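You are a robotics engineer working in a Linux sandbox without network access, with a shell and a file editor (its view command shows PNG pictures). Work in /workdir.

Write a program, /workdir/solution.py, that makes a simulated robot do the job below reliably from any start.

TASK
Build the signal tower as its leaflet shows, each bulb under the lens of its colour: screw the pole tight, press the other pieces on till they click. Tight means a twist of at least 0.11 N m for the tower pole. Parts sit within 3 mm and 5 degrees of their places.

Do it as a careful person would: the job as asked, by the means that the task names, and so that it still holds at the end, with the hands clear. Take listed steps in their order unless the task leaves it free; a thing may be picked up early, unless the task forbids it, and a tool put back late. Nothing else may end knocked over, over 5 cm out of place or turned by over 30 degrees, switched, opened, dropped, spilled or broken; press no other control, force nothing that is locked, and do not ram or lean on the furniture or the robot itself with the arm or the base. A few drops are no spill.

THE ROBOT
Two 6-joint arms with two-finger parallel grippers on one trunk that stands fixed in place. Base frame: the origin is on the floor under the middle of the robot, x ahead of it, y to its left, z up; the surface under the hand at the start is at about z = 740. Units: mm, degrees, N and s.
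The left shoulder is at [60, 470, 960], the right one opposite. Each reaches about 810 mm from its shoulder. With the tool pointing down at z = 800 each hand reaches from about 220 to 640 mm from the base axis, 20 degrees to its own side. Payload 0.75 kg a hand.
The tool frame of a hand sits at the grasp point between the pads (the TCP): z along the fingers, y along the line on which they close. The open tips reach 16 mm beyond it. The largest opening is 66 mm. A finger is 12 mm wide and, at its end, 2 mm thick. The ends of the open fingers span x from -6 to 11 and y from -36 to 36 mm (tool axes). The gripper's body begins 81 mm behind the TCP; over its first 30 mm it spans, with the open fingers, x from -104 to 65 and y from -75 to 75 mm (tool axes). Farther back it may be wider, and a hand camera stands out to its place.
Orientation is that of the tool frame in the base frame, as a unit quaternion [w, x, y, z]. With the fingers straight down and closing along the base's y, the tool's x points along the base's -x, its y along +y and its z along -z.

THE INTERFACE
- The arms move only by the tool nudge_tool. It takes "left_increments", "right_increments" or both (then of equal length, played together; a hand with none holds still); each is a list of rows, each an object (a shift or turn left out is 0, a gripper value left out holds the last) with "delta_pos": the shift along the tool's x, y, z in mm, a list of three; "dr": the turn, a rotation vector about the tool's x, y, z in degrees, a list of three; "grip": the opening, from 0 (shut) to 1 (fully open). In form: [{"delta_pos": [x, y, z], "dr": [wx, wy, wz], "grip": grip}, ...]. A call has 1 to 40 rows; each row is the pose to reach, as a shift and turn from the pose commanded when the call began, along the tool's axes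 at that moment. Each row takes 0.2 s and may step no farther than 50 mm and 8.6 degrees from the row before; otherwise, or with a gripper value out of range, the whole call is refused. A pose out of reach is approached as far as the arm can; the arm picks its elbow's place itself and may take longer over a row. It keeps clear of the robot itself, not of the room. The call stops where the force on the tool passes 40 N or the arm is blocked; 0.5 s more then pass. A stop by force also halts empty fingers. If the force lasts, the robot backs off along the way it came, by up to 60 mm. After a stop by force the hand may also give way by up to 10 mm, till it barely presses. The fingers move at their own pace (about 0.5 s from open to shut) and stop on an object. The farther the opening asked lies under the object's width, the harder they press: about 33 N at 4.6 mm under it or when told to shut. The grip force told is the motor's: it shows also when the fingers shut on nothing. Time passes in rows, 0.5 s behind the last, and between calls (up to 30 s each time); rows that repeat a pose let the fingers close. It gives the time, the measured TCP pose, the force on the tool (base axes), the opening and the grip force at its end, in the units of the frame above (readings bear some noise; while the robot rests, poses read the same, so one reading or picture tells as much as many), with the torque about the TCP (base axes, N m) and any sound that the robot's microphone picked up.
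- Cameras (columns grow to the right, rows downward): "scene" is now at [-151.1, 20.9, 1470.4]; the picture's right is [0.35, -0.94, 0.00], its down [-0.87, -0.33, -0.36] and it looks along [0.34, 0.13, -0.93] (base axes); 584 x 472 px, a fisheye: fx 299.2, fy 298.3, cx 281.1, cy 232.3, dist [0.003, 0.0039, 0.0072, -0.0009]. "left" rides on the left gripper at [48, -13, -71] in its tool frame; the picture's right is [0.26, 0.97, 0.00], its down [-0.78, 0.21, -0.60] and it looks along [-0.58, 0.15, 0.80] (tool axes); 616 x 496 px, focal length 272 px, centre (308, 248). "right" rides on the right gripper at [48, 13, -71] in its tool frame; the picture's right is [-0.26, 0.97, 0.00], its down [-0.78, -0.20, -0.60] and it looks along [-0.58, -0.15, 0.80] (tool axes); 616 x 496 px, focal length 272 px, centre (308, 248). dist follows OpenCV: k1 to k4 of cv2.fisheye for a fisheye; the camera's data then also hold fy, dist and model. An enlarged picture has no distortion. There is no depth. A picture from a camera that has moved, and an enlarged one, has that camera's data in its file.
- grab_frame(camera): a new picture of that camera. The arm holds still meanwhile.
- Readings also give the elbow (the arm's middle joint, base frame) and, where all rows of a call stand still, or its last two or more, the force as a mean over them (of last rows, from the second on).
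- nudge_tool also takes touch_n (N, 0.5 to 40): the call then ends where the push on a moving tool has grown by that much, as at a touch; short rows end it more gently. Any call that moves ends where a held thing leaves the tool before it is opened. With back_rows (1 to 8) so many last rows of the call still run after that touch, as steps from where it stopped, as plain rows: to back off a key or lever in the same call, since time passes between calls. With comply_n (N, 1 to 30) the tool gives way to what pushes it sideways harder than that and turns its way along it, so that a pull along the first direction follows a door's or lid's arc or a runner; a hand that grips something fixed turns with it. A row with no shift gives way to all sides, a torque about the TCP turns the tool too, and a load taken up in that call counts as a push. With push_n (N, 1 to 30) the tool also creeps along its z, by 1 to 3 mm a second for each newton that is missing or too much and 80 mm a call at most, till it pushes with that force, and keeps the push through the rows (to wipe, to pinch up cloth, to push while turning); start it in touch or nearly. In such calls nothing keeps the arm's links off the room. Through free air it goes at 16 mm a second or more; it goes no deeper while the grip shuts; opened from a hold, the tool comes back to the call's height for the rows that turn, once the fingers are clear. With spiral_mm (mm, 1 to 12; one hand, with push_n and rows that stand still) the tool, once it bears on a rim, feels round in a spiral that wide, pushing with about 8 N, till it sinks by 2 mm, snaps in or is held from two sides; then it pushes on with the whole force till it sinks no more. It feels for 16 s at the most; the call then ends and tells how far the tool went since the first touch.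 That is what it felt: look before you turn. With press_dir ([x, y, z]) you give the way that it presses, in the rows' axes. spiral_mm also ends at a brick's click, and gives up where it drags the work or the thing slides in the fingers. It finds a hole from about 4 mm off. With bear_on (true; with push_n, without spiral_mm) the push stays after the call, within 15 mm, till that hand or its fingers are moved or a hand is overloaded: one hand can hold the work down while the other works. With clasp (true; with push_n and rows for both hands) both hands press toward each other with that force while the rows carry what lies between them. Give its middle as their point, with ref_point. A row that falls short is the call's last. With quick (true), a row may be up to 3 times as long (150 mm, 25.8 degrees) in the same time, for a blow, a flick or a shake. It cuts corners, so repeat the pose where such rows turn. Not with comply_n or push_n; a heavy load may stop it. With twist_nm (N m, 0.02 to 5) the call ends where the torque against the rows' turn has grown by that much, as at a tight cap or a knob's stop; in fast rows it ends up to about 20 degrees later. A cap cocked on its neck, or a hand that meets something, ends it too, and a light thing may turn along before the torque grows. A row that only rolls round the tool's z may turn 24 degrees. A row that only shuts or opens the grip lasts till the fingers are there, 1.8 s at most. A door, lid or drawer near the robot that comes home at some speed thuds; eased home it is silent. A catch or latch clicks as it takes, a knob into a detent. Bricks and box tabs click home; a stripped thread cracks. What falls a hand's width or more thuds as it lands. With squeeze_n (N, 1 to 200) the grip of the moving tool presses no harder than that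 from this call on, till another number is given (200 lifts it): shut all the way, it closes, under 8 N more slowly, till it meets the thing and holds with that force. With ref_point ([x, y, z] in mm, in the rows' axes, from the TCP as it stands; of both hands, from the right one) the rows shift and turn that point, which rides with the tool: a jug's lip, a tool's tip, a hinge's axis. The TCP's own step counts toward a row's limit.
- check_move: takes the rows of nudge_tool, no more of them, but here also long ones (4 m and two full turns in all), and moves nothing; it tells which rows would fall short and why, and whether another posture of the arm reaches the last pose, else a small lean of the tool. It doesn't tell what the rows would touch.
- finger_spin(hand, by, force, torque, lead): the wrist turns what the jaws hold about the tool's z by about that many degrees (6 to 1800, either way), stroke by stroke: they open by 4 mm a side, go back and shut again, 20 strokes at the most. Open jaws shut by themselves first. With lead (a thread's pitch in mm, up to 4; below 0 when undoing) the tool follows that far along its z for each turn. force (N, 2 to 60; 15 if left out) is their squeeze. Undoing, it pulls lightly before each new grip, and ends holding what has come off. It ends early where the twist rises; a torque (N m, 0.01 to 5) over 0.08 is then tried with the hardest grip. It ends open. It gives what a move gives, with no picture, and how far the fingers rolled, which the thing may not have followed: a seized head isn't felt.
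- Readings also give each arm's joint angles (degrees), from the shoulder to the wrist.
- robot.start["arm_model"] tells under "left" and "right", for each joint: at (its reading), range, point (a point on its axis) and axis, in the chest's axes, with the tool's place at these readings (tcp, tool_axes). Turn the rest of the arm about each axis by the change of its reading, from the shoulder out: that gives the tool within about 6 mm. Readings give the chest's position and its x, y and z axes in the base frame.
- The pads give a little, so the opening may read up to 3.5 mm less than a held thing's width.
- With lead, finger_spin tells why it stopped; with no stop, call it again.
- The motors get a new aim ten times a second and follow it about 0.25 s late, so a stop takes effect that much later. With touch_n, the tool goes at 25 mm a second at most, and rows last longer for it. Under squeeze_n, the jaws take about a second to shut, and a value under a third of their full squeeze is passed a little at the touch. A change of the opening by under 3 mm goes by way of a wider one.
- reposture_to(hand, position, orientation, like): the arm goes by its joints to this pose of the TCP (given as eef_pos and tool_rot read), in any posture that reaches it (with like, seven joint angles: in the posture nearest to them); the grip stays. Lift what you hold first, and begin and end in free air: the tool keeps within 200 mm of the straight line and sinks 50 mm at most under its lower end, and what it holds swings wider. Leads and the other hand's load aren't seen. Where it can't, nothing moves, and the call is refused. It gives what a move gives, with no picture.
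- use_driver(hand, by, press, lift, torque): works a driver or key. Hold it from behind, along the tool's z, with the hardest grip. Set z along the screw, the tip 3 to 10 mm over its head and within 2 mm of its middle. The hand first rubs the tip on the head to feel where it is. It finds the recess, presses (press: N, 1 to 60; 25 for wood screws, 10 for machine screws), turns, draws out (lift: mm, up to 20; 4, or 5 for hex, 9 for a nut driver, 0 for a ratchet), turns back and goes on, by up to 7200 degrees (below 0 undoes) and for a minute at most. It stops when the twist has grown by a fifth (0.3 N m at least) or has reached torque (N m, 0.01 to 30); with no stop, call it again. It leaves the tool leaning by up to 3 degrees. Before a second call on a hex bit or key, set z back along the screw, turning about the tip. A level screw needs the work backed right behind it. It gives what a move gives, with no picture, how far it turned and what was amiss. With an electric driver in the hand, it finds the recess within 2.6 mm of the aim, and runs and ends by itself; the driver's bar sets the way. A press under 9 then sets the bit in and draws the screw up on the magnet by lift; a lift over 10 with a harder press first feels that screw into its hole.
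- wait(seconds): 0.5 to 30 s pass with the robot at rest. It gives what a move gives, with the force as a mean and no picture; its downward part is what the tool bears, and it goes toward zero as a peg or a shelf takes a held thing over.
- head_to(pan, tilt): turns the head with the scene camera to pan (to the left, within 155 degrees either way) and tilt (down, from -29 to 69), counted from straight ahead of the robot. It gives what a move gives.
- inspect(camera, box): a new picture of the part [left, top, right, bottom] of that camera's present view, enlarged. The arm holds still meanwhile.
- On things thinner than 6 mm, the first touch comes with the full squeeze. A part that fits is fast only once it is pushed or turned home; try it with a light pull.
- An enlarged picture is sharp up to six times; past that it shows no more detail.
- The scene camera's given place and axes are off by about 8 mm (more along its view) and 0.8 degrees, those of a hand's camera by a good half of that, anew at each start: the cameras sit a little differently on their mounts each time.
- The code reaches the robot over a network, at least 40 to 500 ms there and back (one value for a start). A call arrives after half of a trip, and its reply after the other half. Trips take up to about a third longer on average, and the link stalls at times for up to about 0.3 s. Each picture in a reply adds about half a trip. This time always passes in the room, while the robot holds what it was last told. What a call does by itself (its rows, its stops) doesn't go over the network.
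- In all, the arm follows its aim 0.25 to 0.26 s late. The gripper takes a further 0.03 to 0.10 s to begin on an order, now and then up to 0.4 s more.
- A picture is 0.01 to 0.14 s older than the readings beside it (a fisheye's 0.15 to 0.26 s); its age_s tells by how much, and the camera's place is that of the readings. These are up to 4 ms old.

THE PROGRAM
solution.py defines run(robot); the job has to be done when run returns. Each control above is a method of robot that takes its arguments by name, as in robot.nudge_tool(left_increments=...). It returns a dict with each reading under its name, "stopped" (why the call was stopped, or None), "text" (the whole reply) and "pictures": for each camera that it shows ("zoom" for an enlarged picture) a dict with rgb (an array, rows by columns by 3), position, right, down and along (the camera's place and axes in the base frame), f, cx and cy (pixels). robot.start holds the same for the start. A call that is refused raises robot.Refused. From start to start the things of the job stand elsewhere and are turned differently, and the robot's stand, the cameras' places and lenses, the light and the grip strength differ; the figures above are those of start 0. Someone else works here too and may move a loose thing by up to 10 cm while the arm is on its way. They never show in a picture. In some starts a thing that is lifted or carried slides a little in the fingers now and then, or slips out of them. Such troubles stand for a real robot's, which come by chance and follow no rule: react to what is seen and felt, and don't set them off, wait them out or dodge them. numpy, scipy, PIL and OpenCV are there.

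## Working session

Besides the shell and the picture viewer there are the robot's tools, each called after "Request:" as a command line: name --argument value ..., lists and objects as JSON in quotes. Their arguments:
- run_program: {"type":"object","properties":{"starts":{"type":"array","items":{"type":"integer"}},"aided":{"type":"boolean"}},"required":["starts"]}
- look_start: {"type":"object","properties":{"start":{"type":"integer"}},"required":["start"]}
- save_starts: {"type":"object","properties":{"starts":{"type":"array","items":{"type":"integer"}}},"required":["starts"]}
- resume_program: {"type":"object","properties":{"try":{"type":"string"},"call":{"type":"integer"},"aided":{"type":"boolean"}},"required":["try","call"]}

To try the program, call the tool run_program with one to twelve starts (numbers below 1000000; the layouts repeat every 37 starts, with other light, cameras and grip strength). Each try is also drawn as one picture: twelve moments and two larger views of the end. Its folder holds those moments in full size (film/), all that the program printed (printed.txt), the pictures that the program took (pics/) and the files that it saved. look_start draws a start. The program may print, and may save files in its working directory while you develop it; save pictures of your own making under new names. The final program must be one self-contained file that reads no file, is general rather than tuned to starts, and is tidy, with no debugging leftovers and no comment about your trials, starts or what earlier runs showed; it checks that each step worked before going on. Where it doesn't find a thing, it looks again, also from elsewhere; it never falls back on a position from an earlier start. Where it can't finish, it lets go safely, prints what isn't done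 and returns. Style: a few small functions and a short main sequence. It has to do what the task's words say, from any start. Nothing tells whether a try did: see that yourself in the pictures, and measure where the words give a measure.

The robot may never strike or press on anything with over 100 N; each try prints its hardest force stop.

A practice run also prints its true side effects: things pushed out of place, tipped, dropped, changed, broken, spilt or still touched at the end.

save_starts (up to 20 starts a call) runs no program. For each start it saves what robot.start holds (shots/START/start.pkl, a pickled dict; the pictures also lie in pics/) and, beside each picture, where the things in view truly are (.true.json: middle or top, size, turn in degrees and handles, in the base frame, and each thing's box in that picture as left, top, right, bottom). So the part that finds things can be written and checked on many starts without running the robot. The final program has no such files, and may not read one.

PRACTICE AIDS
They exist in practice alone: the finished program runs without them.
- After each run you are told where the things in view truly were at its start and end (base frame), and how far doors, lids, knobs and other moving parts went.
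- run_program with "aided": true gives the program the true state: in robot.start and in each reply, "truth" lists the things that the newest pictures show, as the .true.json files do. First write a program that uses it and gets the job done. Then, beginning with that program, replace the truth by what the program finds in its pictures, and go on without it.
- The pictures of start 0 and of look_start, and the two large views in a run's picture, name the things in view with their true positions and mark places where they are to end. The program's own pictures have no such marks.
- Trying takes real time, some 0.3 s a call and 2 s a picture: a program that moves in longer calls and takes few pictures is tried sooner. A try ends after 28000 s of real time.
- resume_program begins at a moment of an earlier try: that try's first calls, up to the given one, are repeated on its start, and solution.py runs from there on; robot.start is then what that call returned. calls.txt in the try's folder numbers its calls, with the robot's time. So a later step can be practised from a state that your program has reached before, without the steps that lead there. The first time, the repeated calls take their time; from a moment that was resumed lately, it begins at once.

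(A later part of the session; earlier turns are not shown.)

View /workdir/pics/m0.png

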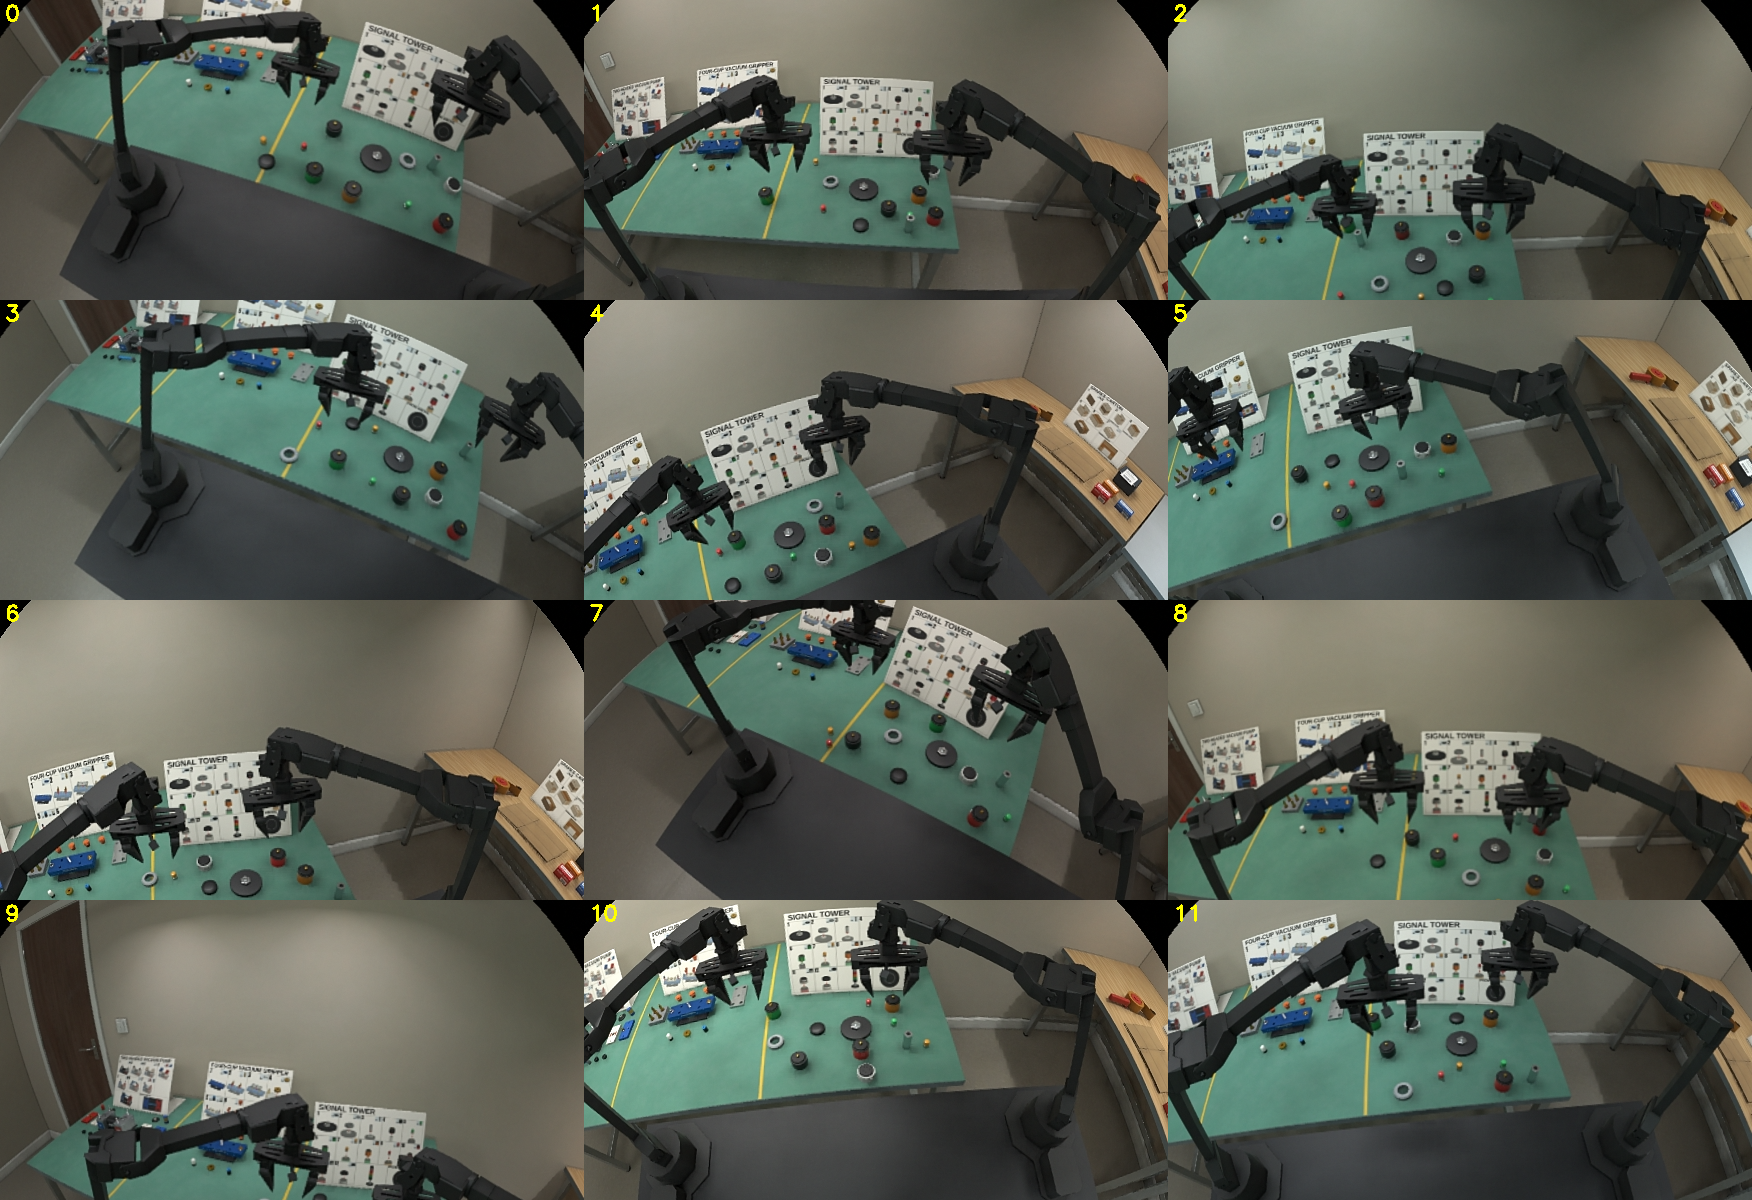

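View /workdir/pics/m1.png

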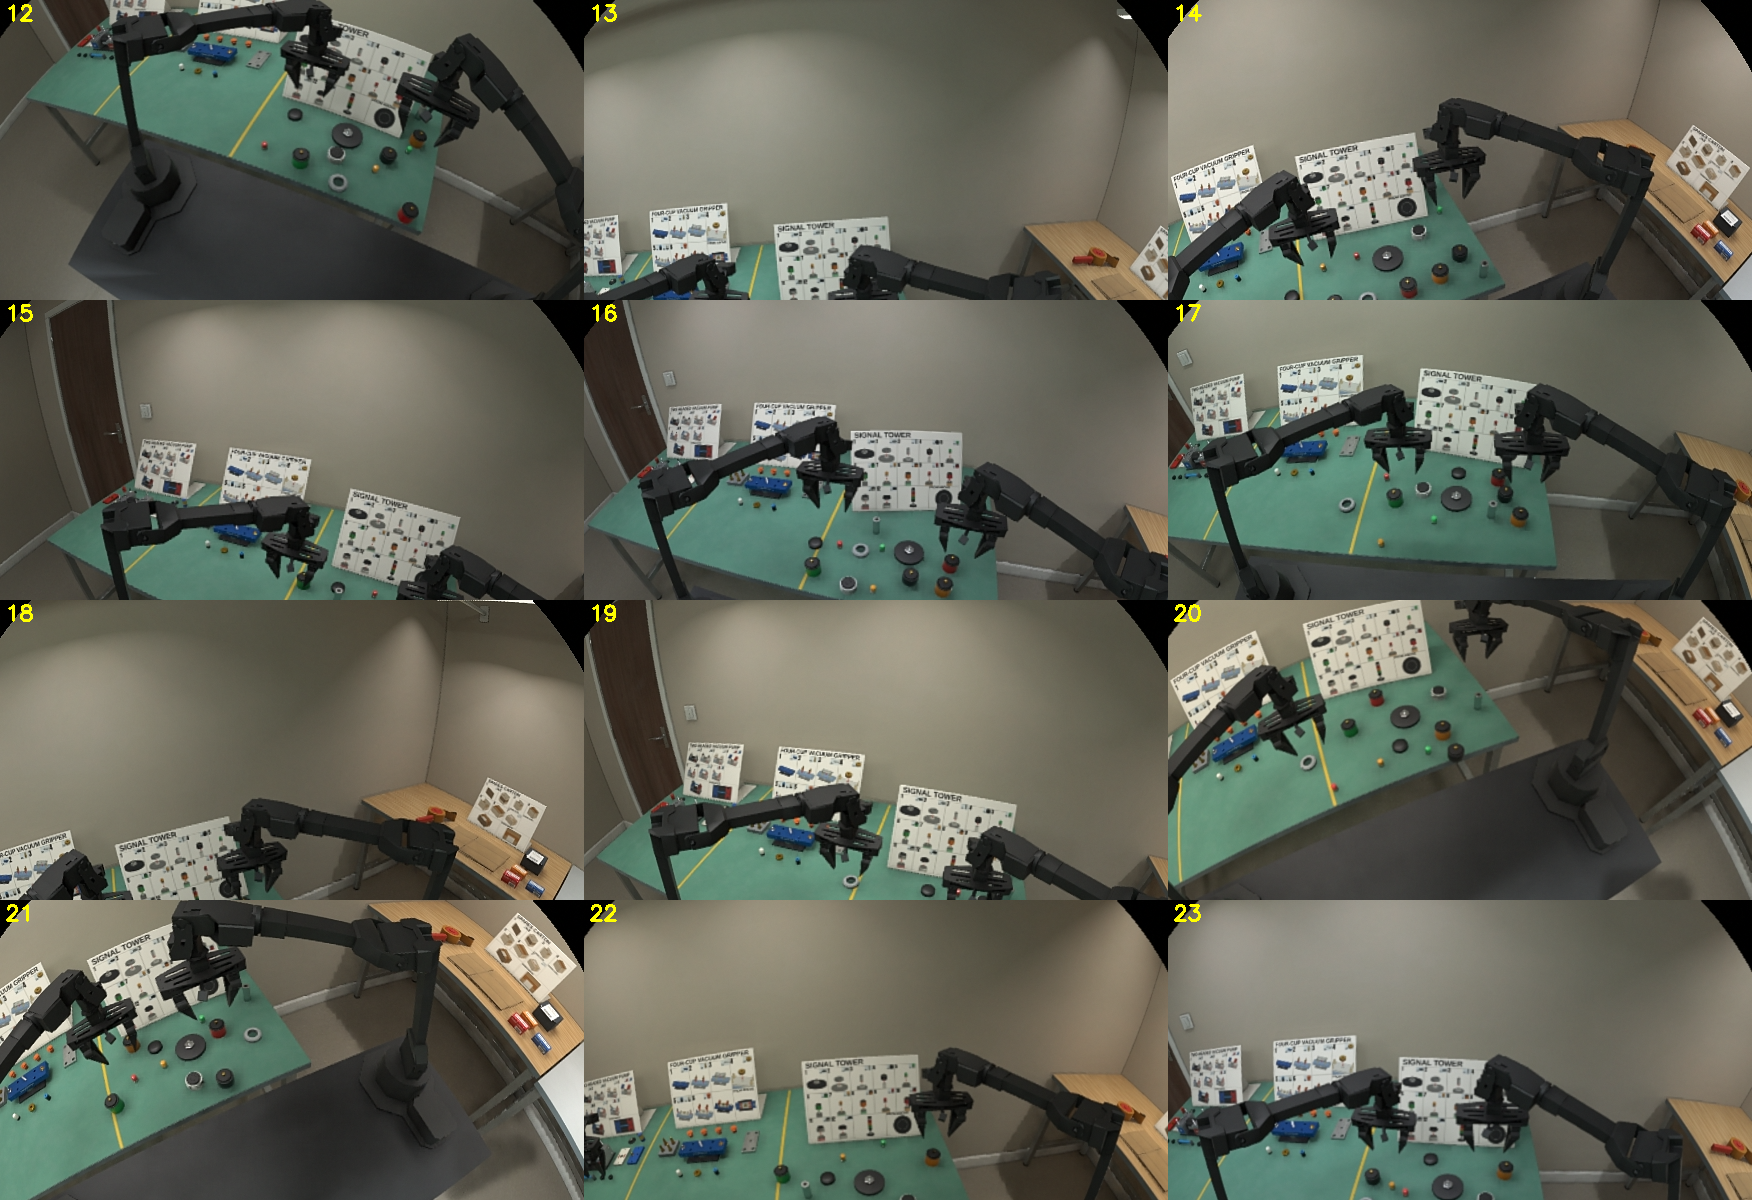

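View /workdir/pics/m2.png

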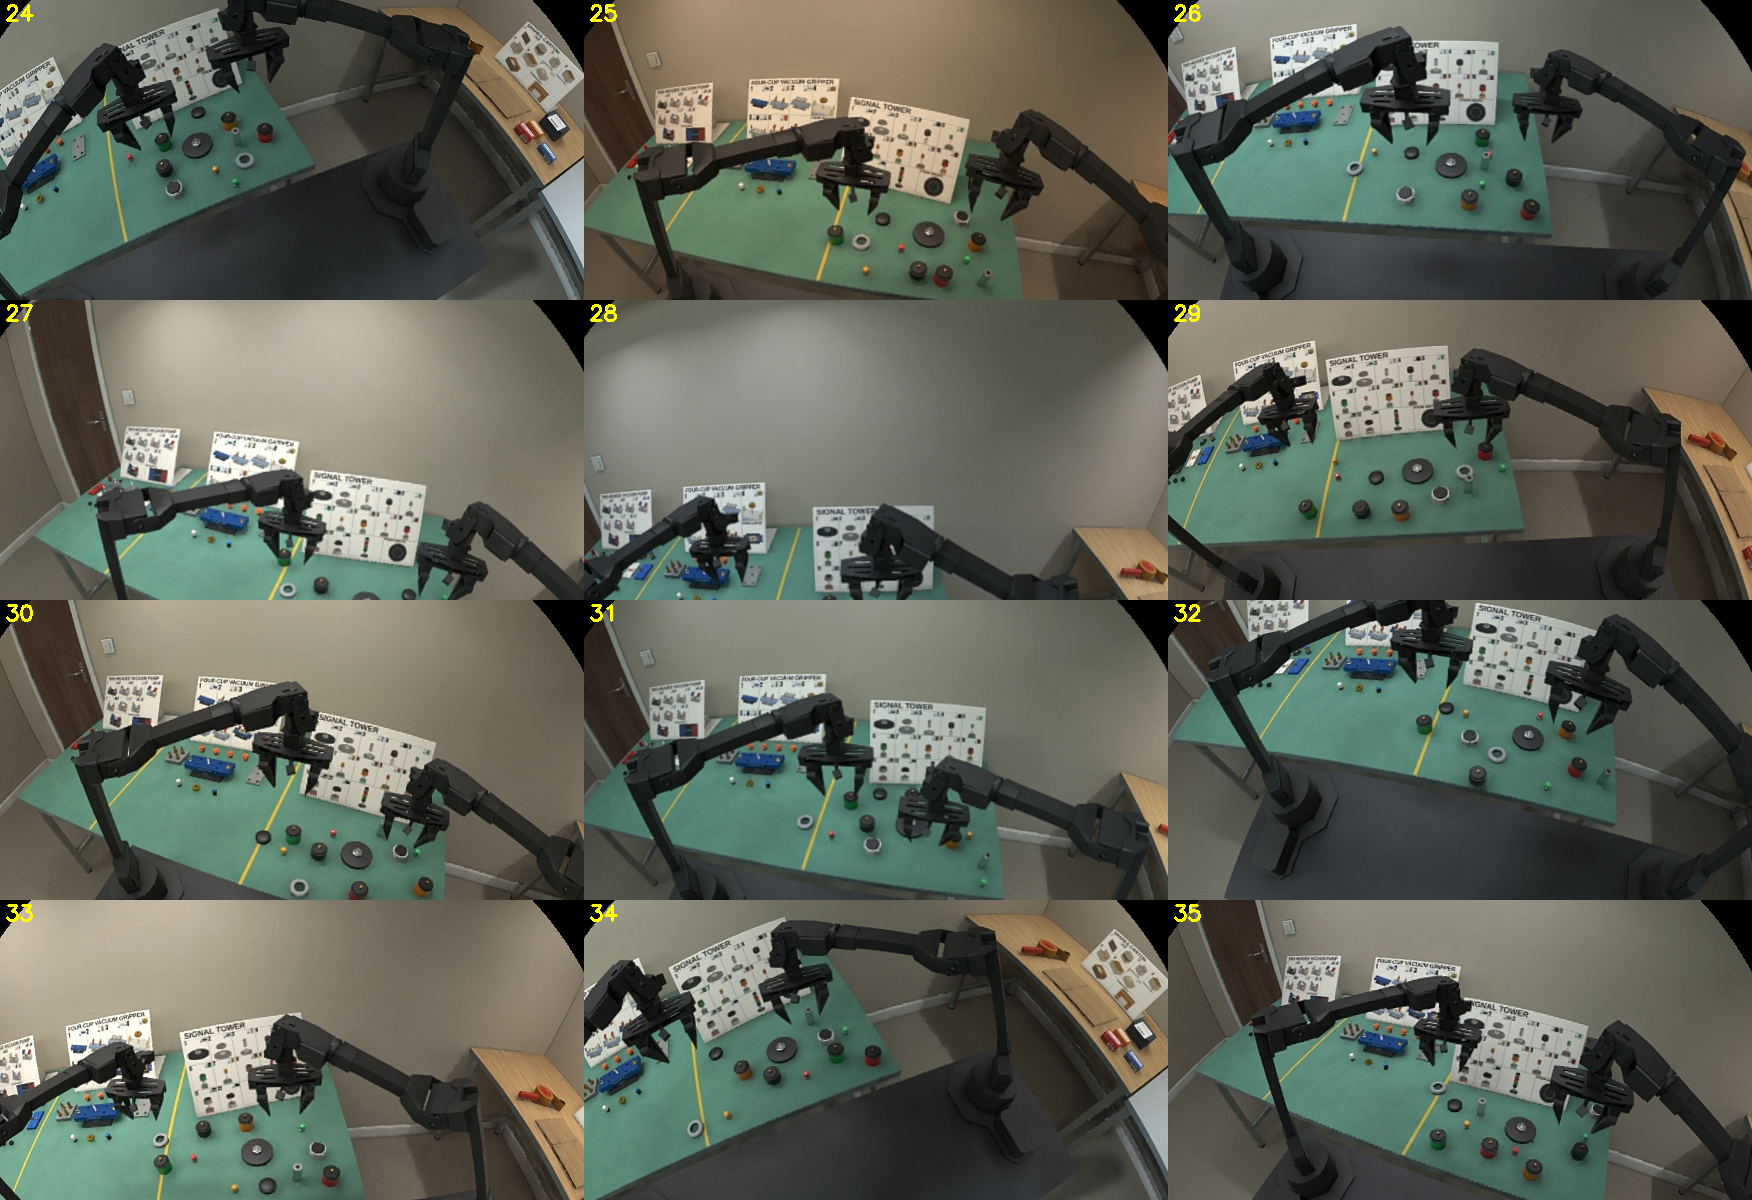

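```bash
cd /workdir; mkdir -p dev; cat > dev/base.py <<'EOF'
import numpy as np, cv2, pickle, json
from scipy.spatial.transform import Rotation as Rot

def quat_to_R(q):
    return Rot.from_quat([q[1], q[2], q[3], q[0]]).as_matrix()
DOWN = np.diag([-1.0, 1.0, -1.0])
def project(cam, P):
    d = np.atleast_2d(P) - cam['position']
    x, y, z = d @ cam['right'], d @ cam['down'], d @ cam['along']
    if cam.get('model') == 'fisheye':
        r = np.hypot(x, y); th = np.arctan2(r, z); k = cam['dist']
        td = th * (1 + k[0]*th**2 + k[1]*th**4 + k[2]*th**6 + k[3]*th**8)
        s = td / np.maximum(r, 1e-9)
        return np.stack([cam['cx'] + cam['f']*x*s, cam['cy'] + cam['fy']*y*s], -1)
    return np.stack([cam['cx'] + cam['f']*x/z, cam['cy'] + cam['f']*y/z], -1)
EOF
cat > solution.py <<'EOF'
import numpy as np, cv2, pickle, json, time
from scipy.spatial.transform import Rotation as Rot
def quat_to_R(q):
    return Rot.from_quat([q[1], q[2], q[3], q[0]]).as_matrix()
def project(cam, P):
    d = np.atleast_2d(P) - cam['position']
    x, y, z = d @ cam['right'], d @ cam['down'], d @ cam['along']
    if cam.get('model') == 'fisheye':
        r = np.hypot(x, y); th = np.arctan2(r, z); k = cam['dist']
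        td = th * (1 + k[0]*th**2 + k[1]*th**4 + k[2]*th**6 + k[3]*th**8)
        s = td / np.maximum(r, 1e-9)
        return np.stack([cam['cx'] + cam['f']*x*s, cam['cy'] + cam['fy']*y*s], -1)
    return np.stack([cam['cx'] + cam['f']*x/z, cam['cy'] + cam['f']*y/z], -1)
def run(robot):
    s = robot.start
    print(s['truth'])
    rows = {}
    for h, tgt in (('left', [300, 520, 1080]), ('right', [300, -520, 1080])):
        R = quat_to_R(s[h+'_tool_rot']); d = R.T @ (np.array(tgt) - s[h+'_eef_pos'])
        rows[h+'_increments'] = [{'delta_pos': list(d*(i+1)/12)} for i in range(12)]
    r = robot.nudge_tool(**rows)
    print(r['text'], r.keys(), r['pictures'].keys())
    r = robot.head_to(pan=0, tilt=55)
    print(r['text'], r['pictures'].keys())
    r = robot.grab_frame(camera='scene')
    print(r['text'], r.keys())
    cam = r['pictures']['scene']
    th = {t['name']: t for t in r['truth']} if isinstance(r['truth'], list) else r['truth']
    print(th)
    b = th['signal tower leaflet']['box']
    r = robot.inspect(camera='scene', box=b)
    print(r['text'], {k: (v if k != 'rgb' else v.shape) for k, v in r['pictures']['zoom'].items()})
    w, h = b[2]-b[0], b[3]-b[1]
    for i in range(2):
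        for j in range(2):
            robot.inspect(camera='scene', box=[b[0]+i*w//2-4, b[1]+j*h//2-4, b[0]+(i+1)*w//2+4, b[1]+(j+1)*h//2+4])
    robot.inspect(camera='scene', box=[170, 170, 420, 330])
EOF
```

```text
(no output)
```

Request:
run_program --starts '[0]' --aided true

```text
start 0: the program crashed; ended at 5 s after 3 calls; force stops 0; side effects: none; picture: runs/003_start0/film.png
truly, at the start (base frame, mm): foot collar middle [464.0, -174.0, 747.0], turned -175.0 degrees; tower pole middle [478.0, -255.0, 772.0], turned 47.0 degrees; terminal housing middle [476.0, 74.0, 765.0], turned -47.0 degrees; green bulb middle [308.0, -198.0, 754.0], turned -117.0 degrees; green lens middle [299.0, 83.0, 767.0], turned -170.0 degrees; amber bulb middle [359.0, 260.0, 754.0], turned -138.0 degrees; amber lens middle [279.0, -32.0, 767.0], turned 15.0 degrees; red bulb middle [381.0, 139.0, 754.0], turned -112.0 degrees; red lens middle [289.0, -313.0, 767.0], turned 15.0 degrees; tower buzzer middle [433.0, -333.0, 756.0], turned 148.0 degrees; top cover middle [296.0, 224.0, 748.0], turned -97.0 degrees; tower foot middle [430.0, -75.0, 758.0], turned -90.0 degrees; clamp plate middle [680.0, 355.0, 744.0], turned 0.0 degrees; signal tower leaflet middle [690.0, -135.0, 873.0], turned -91.0 degrees
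truly, at the end (base frame, mm): foot collar middle [464.0, -174.0, 747.0], turned -175.0 degrees; tower pole middle [478.0, -255.0, 772.0], turned 47.0 degrees; terminal housing middle [476.0, 74.0, 765.0], turned -47.0 degrees; green bulb middle [308.0, -198.0, 754.0], turned -117.0 degrees; green lens middle [299.0, 83.0, 767.0], turned -170.0 degrees; amber bulb middle [359.0, 260.0, 754.0], turned -138.0 degrees; amber lens middle [279.0, -32.0, 767.0], turned 15.0 degrees; red bulb middle [381.0, 139.0, 754.0], turned -112.0 degrees; red lens middle [289.0, -313.0, 767.0], turned 15.0 degrees; tower buzzer middle [433.0, -333.0, 756.0], turned 148.0 degrees; top cover middle [296.0, 224.0, 748.0], turned -97.0 degrees
-0.9]
right_torque: [-0.09, -0.06, -0.02]
right_width: 66.0
right_grip_force: 0.1
right_joint angles: [-12.1, -21.1, 0.0, 108.0, 0.5, 93.8, -12.1]
right_elbow: [10.5, -456.8, 1262.1]
chest position: [-0.1, -0.2, 960.1]
chest axes: [[1.0, 0.0, 0.0], [0.0, 1.0, 0.0], [0.0, 0.0, 1.0]]
head pan, tilt: [0.0, 55.0] dict_keys([])
taken dict_keys(['stopped', 'text', 'taken', 'truth', 'pictures'])
{'foot collar': {'name': 'foot collar', 'centre': [464.0, -174.0, 747.0], 'size': [56.0, 56.0, 15.0], 'yaw': -175.0, 'tilt': 0, 'foot_top_z': [740.0, 755.0]}, 'tower pole': {'name': 'tower pole', 'centre': [478.0, -255.0, 772.0], 'size': [25.0, 25.0, 64.0], 'yaw': 47.0, 'tilt': 0, 'foot_top_z': [740.0, 804.0]}, 'terminal housing': {'name': 'terminal housing', 'centre': [476.0, 74.0, 765.0], 'size': [50.0, 50.0, 51.0], 'yaw': -47.0, 'tilt': 0, 'foot_top_z': [740.0, 791.0]}, 'green bulb': {'name': 'green bulb', 'centre': [308.0, -198.0, 754.0], 'size': [18.0, 18.0, 28.0], 'yaw': -117.0, 'tilt': 0, 'foot_top_z': [740.0, 768.0]}, 'green lens': {'name': 'green lens', 'centre':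 [299.0, 83.0, 767.0], 'size': [50.0, 50.0, 55.0], 'yaw': -170.0, 'tilt': 0, 'foot_top_z': [740.0, 795.0]}, 'amber bulb': {'name': 'amber bulb', 'centre': [359.0, 260.0, 754.0], 'size': [18.0, 18.0, 28.0], 'yaw': -138.0, 'tilt': 0, 'foot_top_z': [740.0, 768.0]}, 'amber lens': {'name': 'amber lens', 'centre': [279.0, -32.0, 767.0], 'size': [50.0, 50.0, 55.0], 'yaw': 15.0, 'tilt': 0, 'foot_top_z': [740.0, 795.0]}, 'red bulb': {'name': 'red bulb', 'centre': [381.0, 139.0, 754.0], 'size': [18.0, 18.0, 28.0], 'yaw': -112.0, 'tilt': 0, 'foot_top_z': [740.0, 768.0]}, 'red lens': {'name': 'red lens', 'centre': [289.0, -313.0, 767.0], 'size': [50.0, 50.0, 55.0], 'yaw': 15.0, 'tilt': 0, 'foot_top_z': [740.0, 795.0]}, 'tower buzzer': {'name': 'tower buzzer', 'centre': [433.0, -333.0, 756.0], 'size': [50.0, 50.0, 32.0], 'yaw': 148.0, 'tilt': 0, 'foot_top_z': [740.0, 772.0]}, 'top cover': {'name': 'top cover', 'centre': [296.0, 224.0, 748.0], 'size': [50.0, 50.0, 16.0], 'yaw': -97.0, 'tilt': 0, 'foot_top_z': [740.0, 756.0]}}
Traceback (most recent call last):
  File "solution.py", line 30, in run
    b = th['signal tower leaflet']['box']
        ~~^^^^^^^^^^^^^^^^^^^^^^^^
KeyError: 'signal tower leaflet'
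```

```bash
cd /workdir; ls -R runs | head -40; cat runs/003_start0/calls.txt; head -c 3000 runs/003_start0/printed.txt | tail -c 1200
```

```text
runs:
003_start0

runs/003_start0:
calls.txt
film
film.png
pics
printed.txt
solution.py

runs/003_start0/film:
00_0s.png
01_0s.png
02_0s.png
03_5s.png
04_5s.png
05_5s.png
06_5s.png
07_5s.png
08_5s.png
09_5s.png
10_5s.png
11_5s.png

runs/003_start0/pics:
000_left.json
000_left.png
000_right.json
000_right.png
000_scene.json
000_scene.png
003_scene.json
003_scene.png
1 3.0 s nudge_tool
2 4.4 s head_to
3 4.5 s grab_frame
'foot_top_z': [740.0, 749.0]}, {'name': 'signal tower leaflet', 'centre': [690.0, -135.0, 873.0], 'size': [420.0, 193.0, 265.0], 'yaw': -91.0, 'tilt': 0, 'foot_top_z': [740.0, 1005.0]}]
t: 3.0
left_eef_pos: [300.2, 518.4, 1073.3]
left_tool_rot: [-0.013, 0.002, 1.0, -0.005]
left_wrist_force: [0.3, -0.6, -6.1]
left_torque: [0.08, -0.27, 0.03]
left_width: 66.2
left_grip_force: 0.0
left_joint angles: [-11.6, -20.5, 0.0, 108.3, 0.2, 93.7, -11.8]
left_elbow: [11.5, 458.4, 1261.8]
right_eef_pos: [300.0, -518.1, 1077.7]
right_tool_rot: [-0.005, -0.001, 1.0, 0.005]
right_wrist_force: [0.9, -0.1, -2.0]
right_torque: [-0.05, -0.11, -0.03]
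right_width: 66.0
right_grip_force: 0.0
right_joint angles: [-11.8, -21.1, 0.0, 108.0, 0.5, 93.8, -11.9]
right_elbow: [10.5, -456.8, 1262.1]
left joints allow a turn about the tool's z of: [160.0, -180.0]
right joints allow a turn about the tool's z of: [180.0, -160.0]
chest position: [-0.1, -0.2, 960.1]
chest axes: [[1.0, 0.0, 0.0], [0.0, 1.0, 0.0], [0.0, 0.0, 1.0]]
head pan, tilt: [20.5, 68.8] dict_keys(['stopped', 'text', 't', 'left_eef_pos', 'left_tool_rot', 'left_wrist_force', 'left_torque', 'left_width', 'left_grip_force', 'left_joint angles', 'left_el
```

View /workdir/runs/003_start0/film.png

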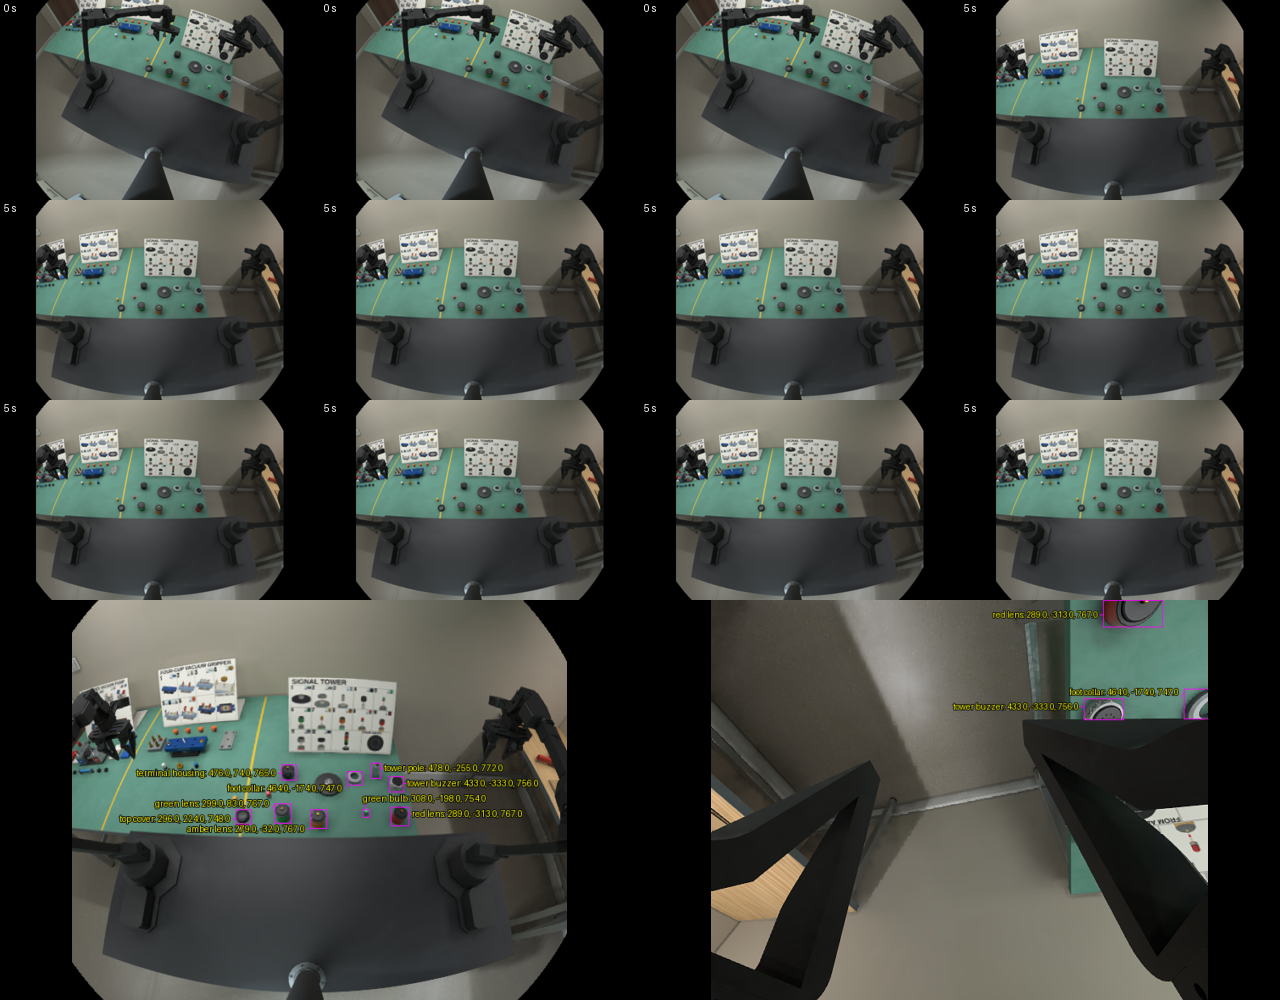

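```bash
cd /workdir; python3 - <<'EOF'
s=open('solution.py').read()
i=s.index("    th = {t")
s=s[:i]+'''    P=np.array([[690-97,-135+210,740],[690+97,-135-210,1005],[690-97,-135-210,740],[690+97,-135+210,1005]])
    uv=project(cam,P); b=[int(uv[:,0].min())-4,int(uv[:,1].min())-4,int(uv[:,0].max())+4,int(uv[:,1].max())+4]
    r = robot.inspect(camera='scene', box=b)
    print(r['text'], {k: (v if k != 'rgb' else v.shape) for k, v in r['pictures']['zoom'].items()})
    w, h = b[2]-b[0], b[3]-b[1]
    for i in range(2):
        for j in range(2):
            robot.inspect(camera='scene', box=[b[0]+i*w//2-4, b[1]+j*h//2-4, b[0]+(i+1)*w//2+4, b[1]+(j+1)*h//2+4])
    robot.inspect(camera='scene', box=[180, 180, 410, 280])
    robot.inspect(camera='scene', box=[280, 180, 410, 280])
    robot.inspect(camera='scene', box=[180, 180, 310, 280])
'''
s=s.replace("print(s['truth'])","").replace("print(r['text'], r.keys(), r['pictures'].keys())","").replace("print(r['text'], r['pictures'].keys())","")
open('solution.py','w').write(s)
EOF
```

```text
(no output)
```

Request:
run_program --starts '[0]' --aided true

```text
start 0: the program ran to its end; ended at 6 s after 11 calls; force stops 0; side effects: none; picture: runs/004_start0/film.png
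truly, at the start (base frame, mm): foot collar middle [464.0, -174.0, 747.0], turned -175.0 degrees; tower pole middle [478.0, -255.0, 772.0], turned 47.0 degrees; terminal housing middle [476.0, 74.0, 765.0], turned -47.0 degrees; green bulb middle [308.0, -198.0, 754.0], turned -117.0 degrees; green lens middle [299.0, 83.0, 767.0], turned -170.0 degrees; amber bulb middle [359.0, 260.0, 754.0], turned -138.0 degrees; amber lens middle [279.0, -32.0, 767.0], turned 15.0 degrees; red bulb middle [381.0, 139.0, 754.0], turned -112.0 degrees; red lens middle [289.0, -313.0, 767.0], turned 15.0 degrees; tower buzzer middle [433.0, -333.0, 756.0], turned 148.0 degrees; top cover middle [296.0, 224.0, 748.0], turned -97.0 degrees; tower foot middle [430.0, -75.0, 758.0], turned -90.0 degrees; clamp plate middle [680.0, 355.0, 744.0], turned 0.0 degrees; signal tower leaflet middle [690.0, -135.0, 873.0], turned -91.0 degrees
truly, at the end (base frame, mm): foot collar middle [464.0, -174.0, 747.0], turned -175.0 degrees; tower pole middle [478.0, -255.0, 772.0], turned 47.0 degrees; terminal housing middle [476.0, 74.0, 765.0], turned -47.0 degrees; green bulb middle [308.0, -198.0, 754.0], turned -117.0 degrees; green lens middle [299.0, 83.0, 767.0], turned -170.0 degrees; amber bulb middle [359.0, 260.0, 754.0], turned -138.0 degrees; amber lens middle [279.0, -32.0, 767.0], turned 15.0 degrees; red bulb middle [381.0, 139.0, 754.0], turned -112.0 degrees; red lens middle [289.0, -313.0, 767.0], turned 15.0 degrees; tower buzzer middle [433.0, -333.0, 756.0], turned 148.0 degrees; top cover middle [296.0, 224.0, 748.0], turned -97.0 degrees
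taken dict_keys(['stopped', 'text', 'taken', 'truth', 'pictures'])
3.99 times; it has an f, cx and cy of its own {'position': array([-1.289e+02, -1.000e-01,  1.487e+03]), 'right': array([-0.001, -1.   ,  0.   ]), 'down': array([-8.191e-01,  8.000e-04, -5.737e-01]), 'along': array([ 5.737e-01, -6.000e-04, -8.191e-01]), 'f': 1192.6, 'cx': 117.6, 'cy': 709.5, 'age_s': 0.209, 'rgb': (584, 584, 3)}
```

```bash
cd /workdir; ls runs/004_start0/pics; python3 -c "
import cv2,glob,numpy as np
fs=sorted(glob.glob('runs/004_start0/pics/*zoom*.png'))
print(fs)
ims=[cv2.imread(f) for f in fs]
print([i.shape for i in ims])
"
```

```text
000_left.json
000_left.png
000_right.json
000_right.png
000_scene.json
000_scene.png
003_scene.json
003_scene.png
004_zoom.json
004_zoom.png
005_zoom.json
005_zoom.png
006_zoom.json
006_zoom.png
007_zoom.json
007_zoom.png
008_zoom.json
008_zoom.png
009_zoom.json
009_zoom.png
010_zoom.json
010_zoom.png
011_zoom.json
011_zoom.png
['runs/004_start0/pics/004_zoom.png', 'runs/004_start0/pics/005_zoom.png', 'runs/004_start0/pics/006_zoom.png', 'runs/004_start0/pics/007_zoom.png', 'runs/004_start0/pics/008_zoom.png', 'runs/004_start0/pics/009_zoom.png', 'runs/004_start0/pics/010_zoom.png', 'runs/004_start0/pics/011_zoom.png']
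[(584, 584, 3), (584, 584, 3), (584, 584, 3), (584, 584, 3), (584, 584, 3), (584, 584, 3), (584, 584, 3), (584, 584, 3)]
```

```bash
cd /workdir; python3 -c "
import cv2,glob,numpy as np
fs=sorted(glob.glob('runs/004_start0/pics/*zoom*.png'))
ims=[cv2.imread(f) for f in fs]
cv2.imwrite('pics/a.png',np.vstack([np.hstack([ims[1],ims[3]]),np.hstack([ims[2],ims[4]])]))
cv2.imwrite('pics/b.png',np.vstack([np.hstack([ims[0],ims[5]]),np.hstack([ims[7],ims[6]])]))
"
```

```text
(no output)
```

View /workdir/pics/a.png

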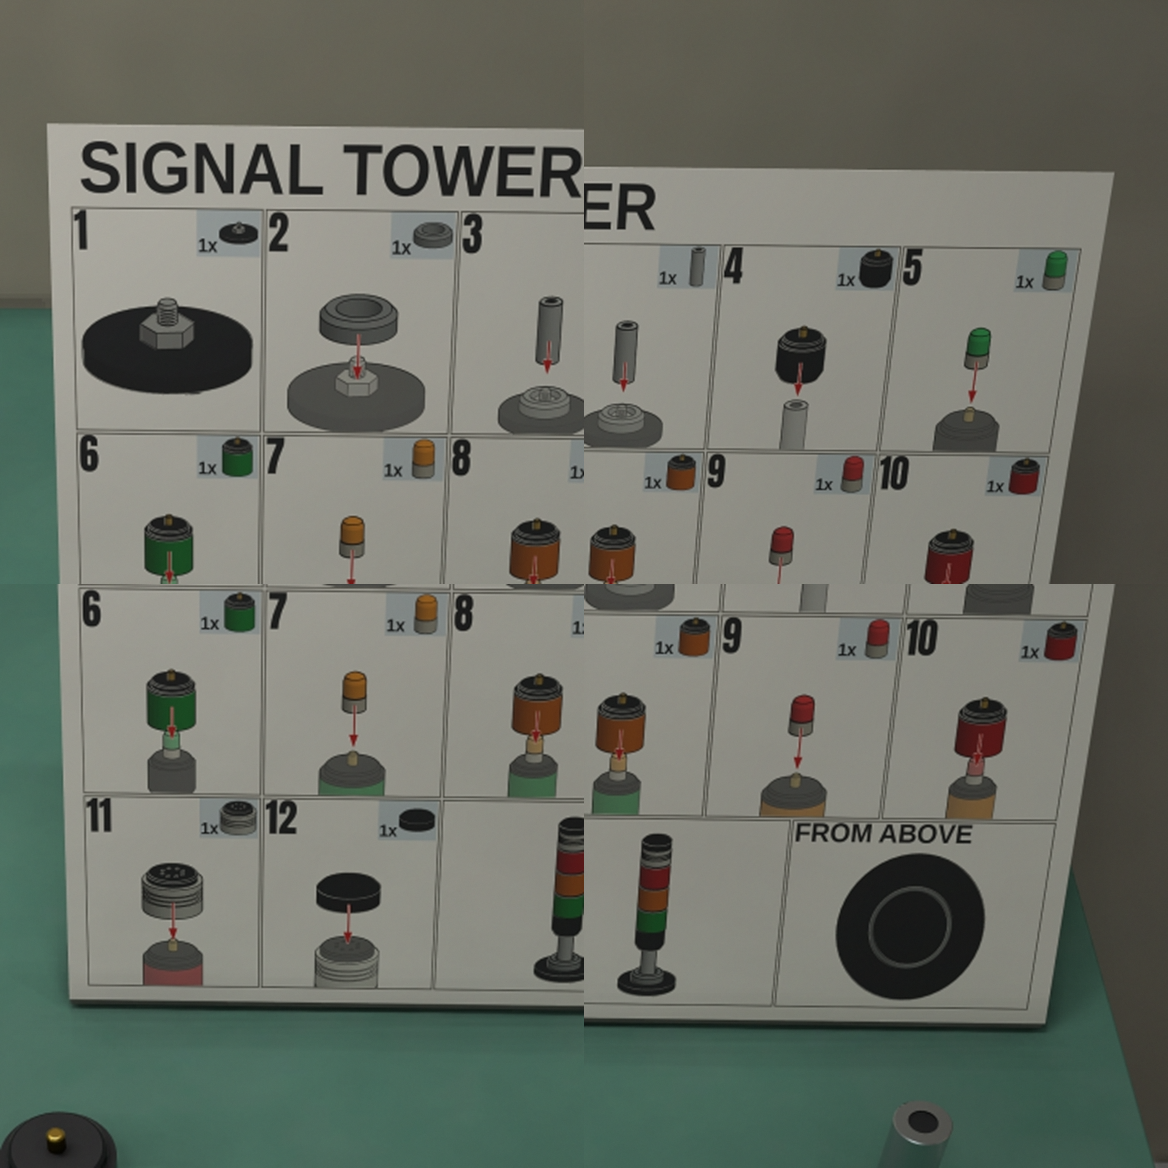

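View /workdir/pics/b.png

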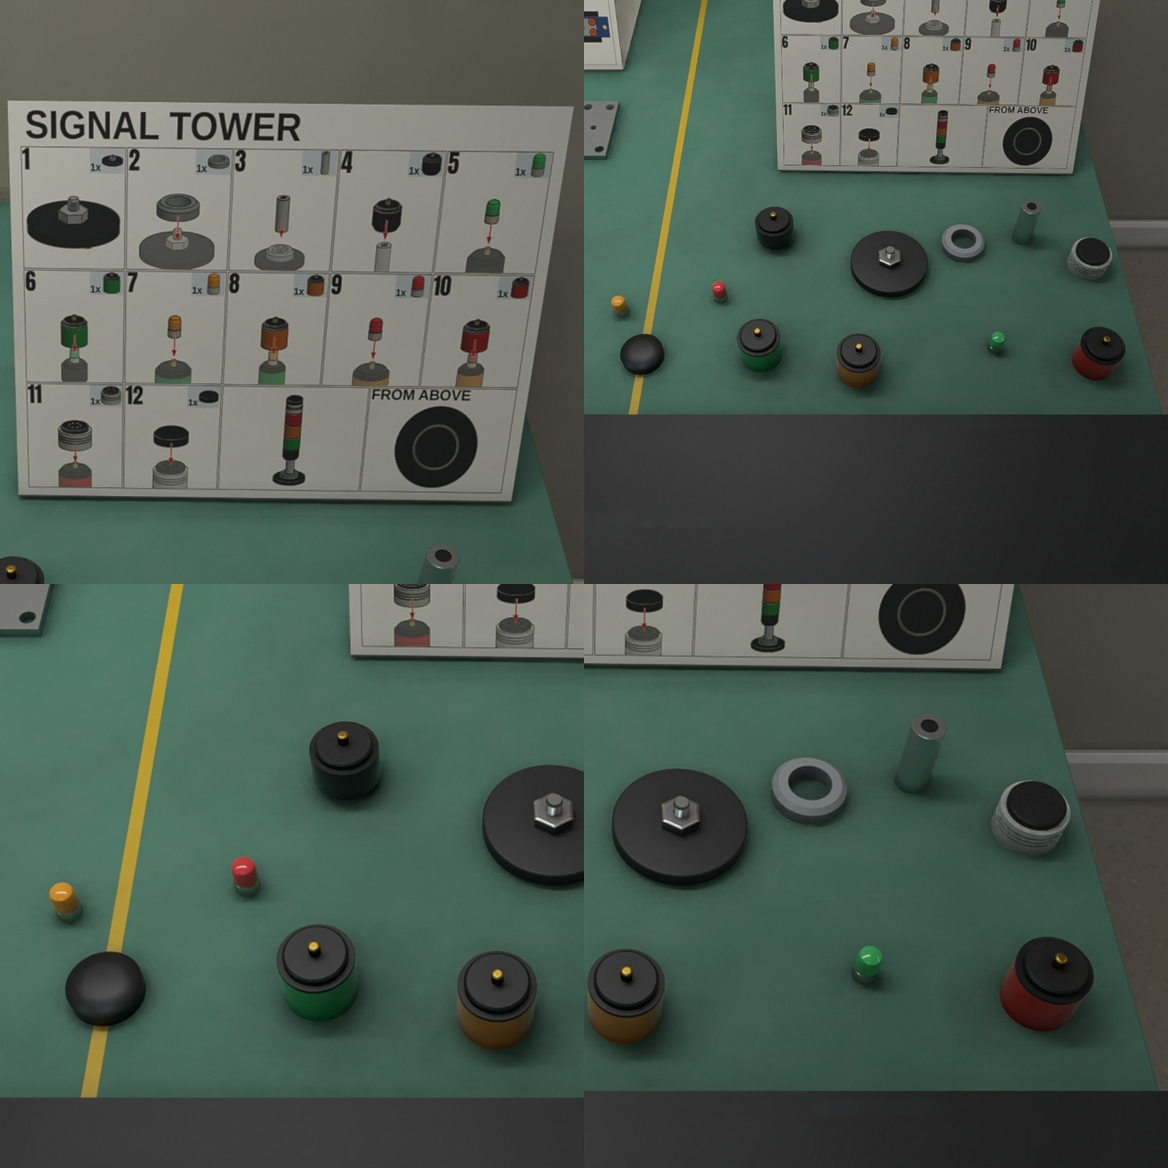

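```bash
cd /workdir; cat > dev/lib0.py <<'EOF'
import numpy as np, cv2, pickle, json, time
from scipy.spatial.transform import Rotation as Rot
UP = np.array([0, 0, 1.0])
def quat_to_R(q):
    return Rot.from_quat([q[1], q[2], q[3], q[0]]).as_matrix()
def rotvec(v):
    return Rot.from_rotvec(v).as_matrix()
def project(cam, P):
    d = np.atleast_2d(P) - cam['position']
    x, y, z = d @ cam['right'], d @ cam['down'], d @ cam['along']
    if cam.get('model') == 'fisheye':
        r = np.hypot(x, y); th = np.arctan2(r, z); k = cam['dist']
        td = th * (1 + k[0]*th**2 + k[1]*th**4 + k[2]*th**6 + k[3]*th**8)
        s = td / np.maximum(r, 1e-9)
        return np.stack([cam['cx'] + cam['f']*x*s, cam['cy'] + cam['fy']*y*s], -1)
    return np.stack([cam['cx'] + cam['f']*x/z, cam['cy'] + cam['f']*y/z], -1)
def tool_R(heading, lean):
    """Tool whose fingers point down, leaning by lean (deg) toward heading (deg)."""
    return Rot.from_euler('ZY', [heading, -lean], degrees=True).as_matrix() @ np.diag([-1.0, 1.0, -1.0])
SH = {'left': np.array([60, 470, 960.]), 'right': np.array([60, -470, 960.])}
def heading(h, p):
    return np.degrees(np.arctan2(p[1]-SH[h][1], p[0]-SH[h][0]))
LOG = []
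class Arm:
    def __init__(s, robot, h):
        s.robot, s.h = robot, h
        s.take(robot.start); s.cp, s.cR = s.p.copy(), s.R.copy()
    def take(s, r):
        h = s.h
        s.r = r; s.p = np.array(r[h+'_eef_pos']); s.R = quat_to_R(r[h+'_tool_rot'])
        s.f = np.array(r[h+'_wrist_force']); s.tq = np.array(r[h+'_torque']); s.q = np.array(r[h+'_joint angles']); s.w = r[h+'_width']
    def rows(s, poses, grip=None, **kw):
        rows = []
        for p, R in poses:
            row = {'delta_pos': [float(v) for v in s.cR.T @ (p - s.cp)], 'dr': [float(v) for v in Rot.from_matrix(s.cR.T @ R).as_rotvec(degrees=True)]}
            if grip is not None: row['grip'] = grip
            rows.append(row)
        r = s.robot.nudge_tool(**{s.h+'_increments': rows}, **kw)
        s.take(r); s.cp, s.cR = np.array(poses[-1][0], float), poses[-1][1]
        if r['stopped'] or 'push_n' in kw:
            s.cp, s.cR = s.p.copy(), s.R.copy()
        return r
    def to(s, p, R=None, step=35, turn=7, hold=0, **kw):
        p = np.array(p, float); R = s.cR if R is None else R
        w = Rot.from_matrix(R @ s.cR.T).as_rotvec()
        n = int(max(1, np.ceil(np.linalg.norm(p-s.cp)/step), np.ceil(np.degrees(np.linalg.norm(w))/turn)))
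        return s.rows([(s.cp+(p-s.cp)*(i+1)/n, rotvec(w*(i+1)/n) @ s.cR) for i in range(n)] + [(p, R)]*hold, **kw)
    def show(s, tag=''):
        e = Rot.from_matrix(s.R @ s.cR.T).as_rotvec(degrees=True)
        extra = [l for l in s.r['text'].split('\n') if not l.startswith(('t:', 'left_', 'right_', 'chest', 'head pan', 'left joints', 'right joints'))]
        print(tag, s.h, 't', s.r['t'], 'p', s.p.round(1), 'err', (s.p-s.cp).round(1), e.round(1), 'F', s.f, 'T', s.tq, 'w', s.w, s.r[s.h+'_grip_force'], 'q', s.q[[0,1,3,4,5,6]], s.r['stopped'] or '', extra or '')
def snap(robot, cam, tag, arms=(), box=None):
    r = robot.grab_frame(camera=cam) if box is None else robot.inspect(camera=cam, box=[int(v) for v in box])
    pic = r['pictures'][cam if box is None else 'zoom']
    LOG.append(dict(tag=tag, cam=cam, pic=pic, truth=r.get('truth'), arms={a.h: dict(p=a.p, R=a.R, q=a.q, cp=a.cp, cR=a.cR, w=a.w, f=a.f) for a in arms}))
    return pic, {t['name']: t for t in (r.get('truth') or [])}
def dump():
    pickle.dump(LOG, open('log.pkl', 'wb'))
np.set_printoptions(suppress=True, linewidth=250)
EOF
cat > dev/e1.py <<'EOF'
def run(robot):
    L, R = Arm(robot, 'left'), Arm(robot, 'right')
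    T = {t['name']: np.array(t['centre']) for t in robot.start['truth']}
    foot = T['tower foot']
    robot.head_to(pan=0, tilt=55)
    L.to([300, 400, 1050], tool_R(-20, 30)); L.show()
    hd = heading('right', foot)
    for lean, z in ((0, 900), (25, 900), (45, 900), (45, 860)):
        R.to([foot[0], foot[1], z], tool_R(hd, lean)); R.show(f'lean{lean}')
        snap(robot, 'right', f'lean{lean}', [R])
    snap(robot, 'scene', 'scene', [R], box=[270, 120, 430, 280])
    # small steps
    for ax in range(3):
        for d in (1, 1, 1, 1, -1, -1, -1, -1, -1, -1, 2):
            v = np.zeros(3); v[ax] = d
            R.to(R.cp + v); R.show(f'ax{ax} {d}')
    r = robot.wait(seconds=2); R.take(r); R.show('wait')
    # view of the right gripper from the left one
    R.to([420, -30, 980], tool_R(90, 45)); R.show()
    L.to([260, 200, 1020], tool_R(-55, 55)); L.show()
    snap(robot, 'left', 'gripper', [L, R])
    snap(robot, 'scene', 'scene', [R], box=[220, 80, 420, 280])
    dump()
EOF
cat dev/lib0.py dev/e1.py > solution.py
```

```text
(no output)
```

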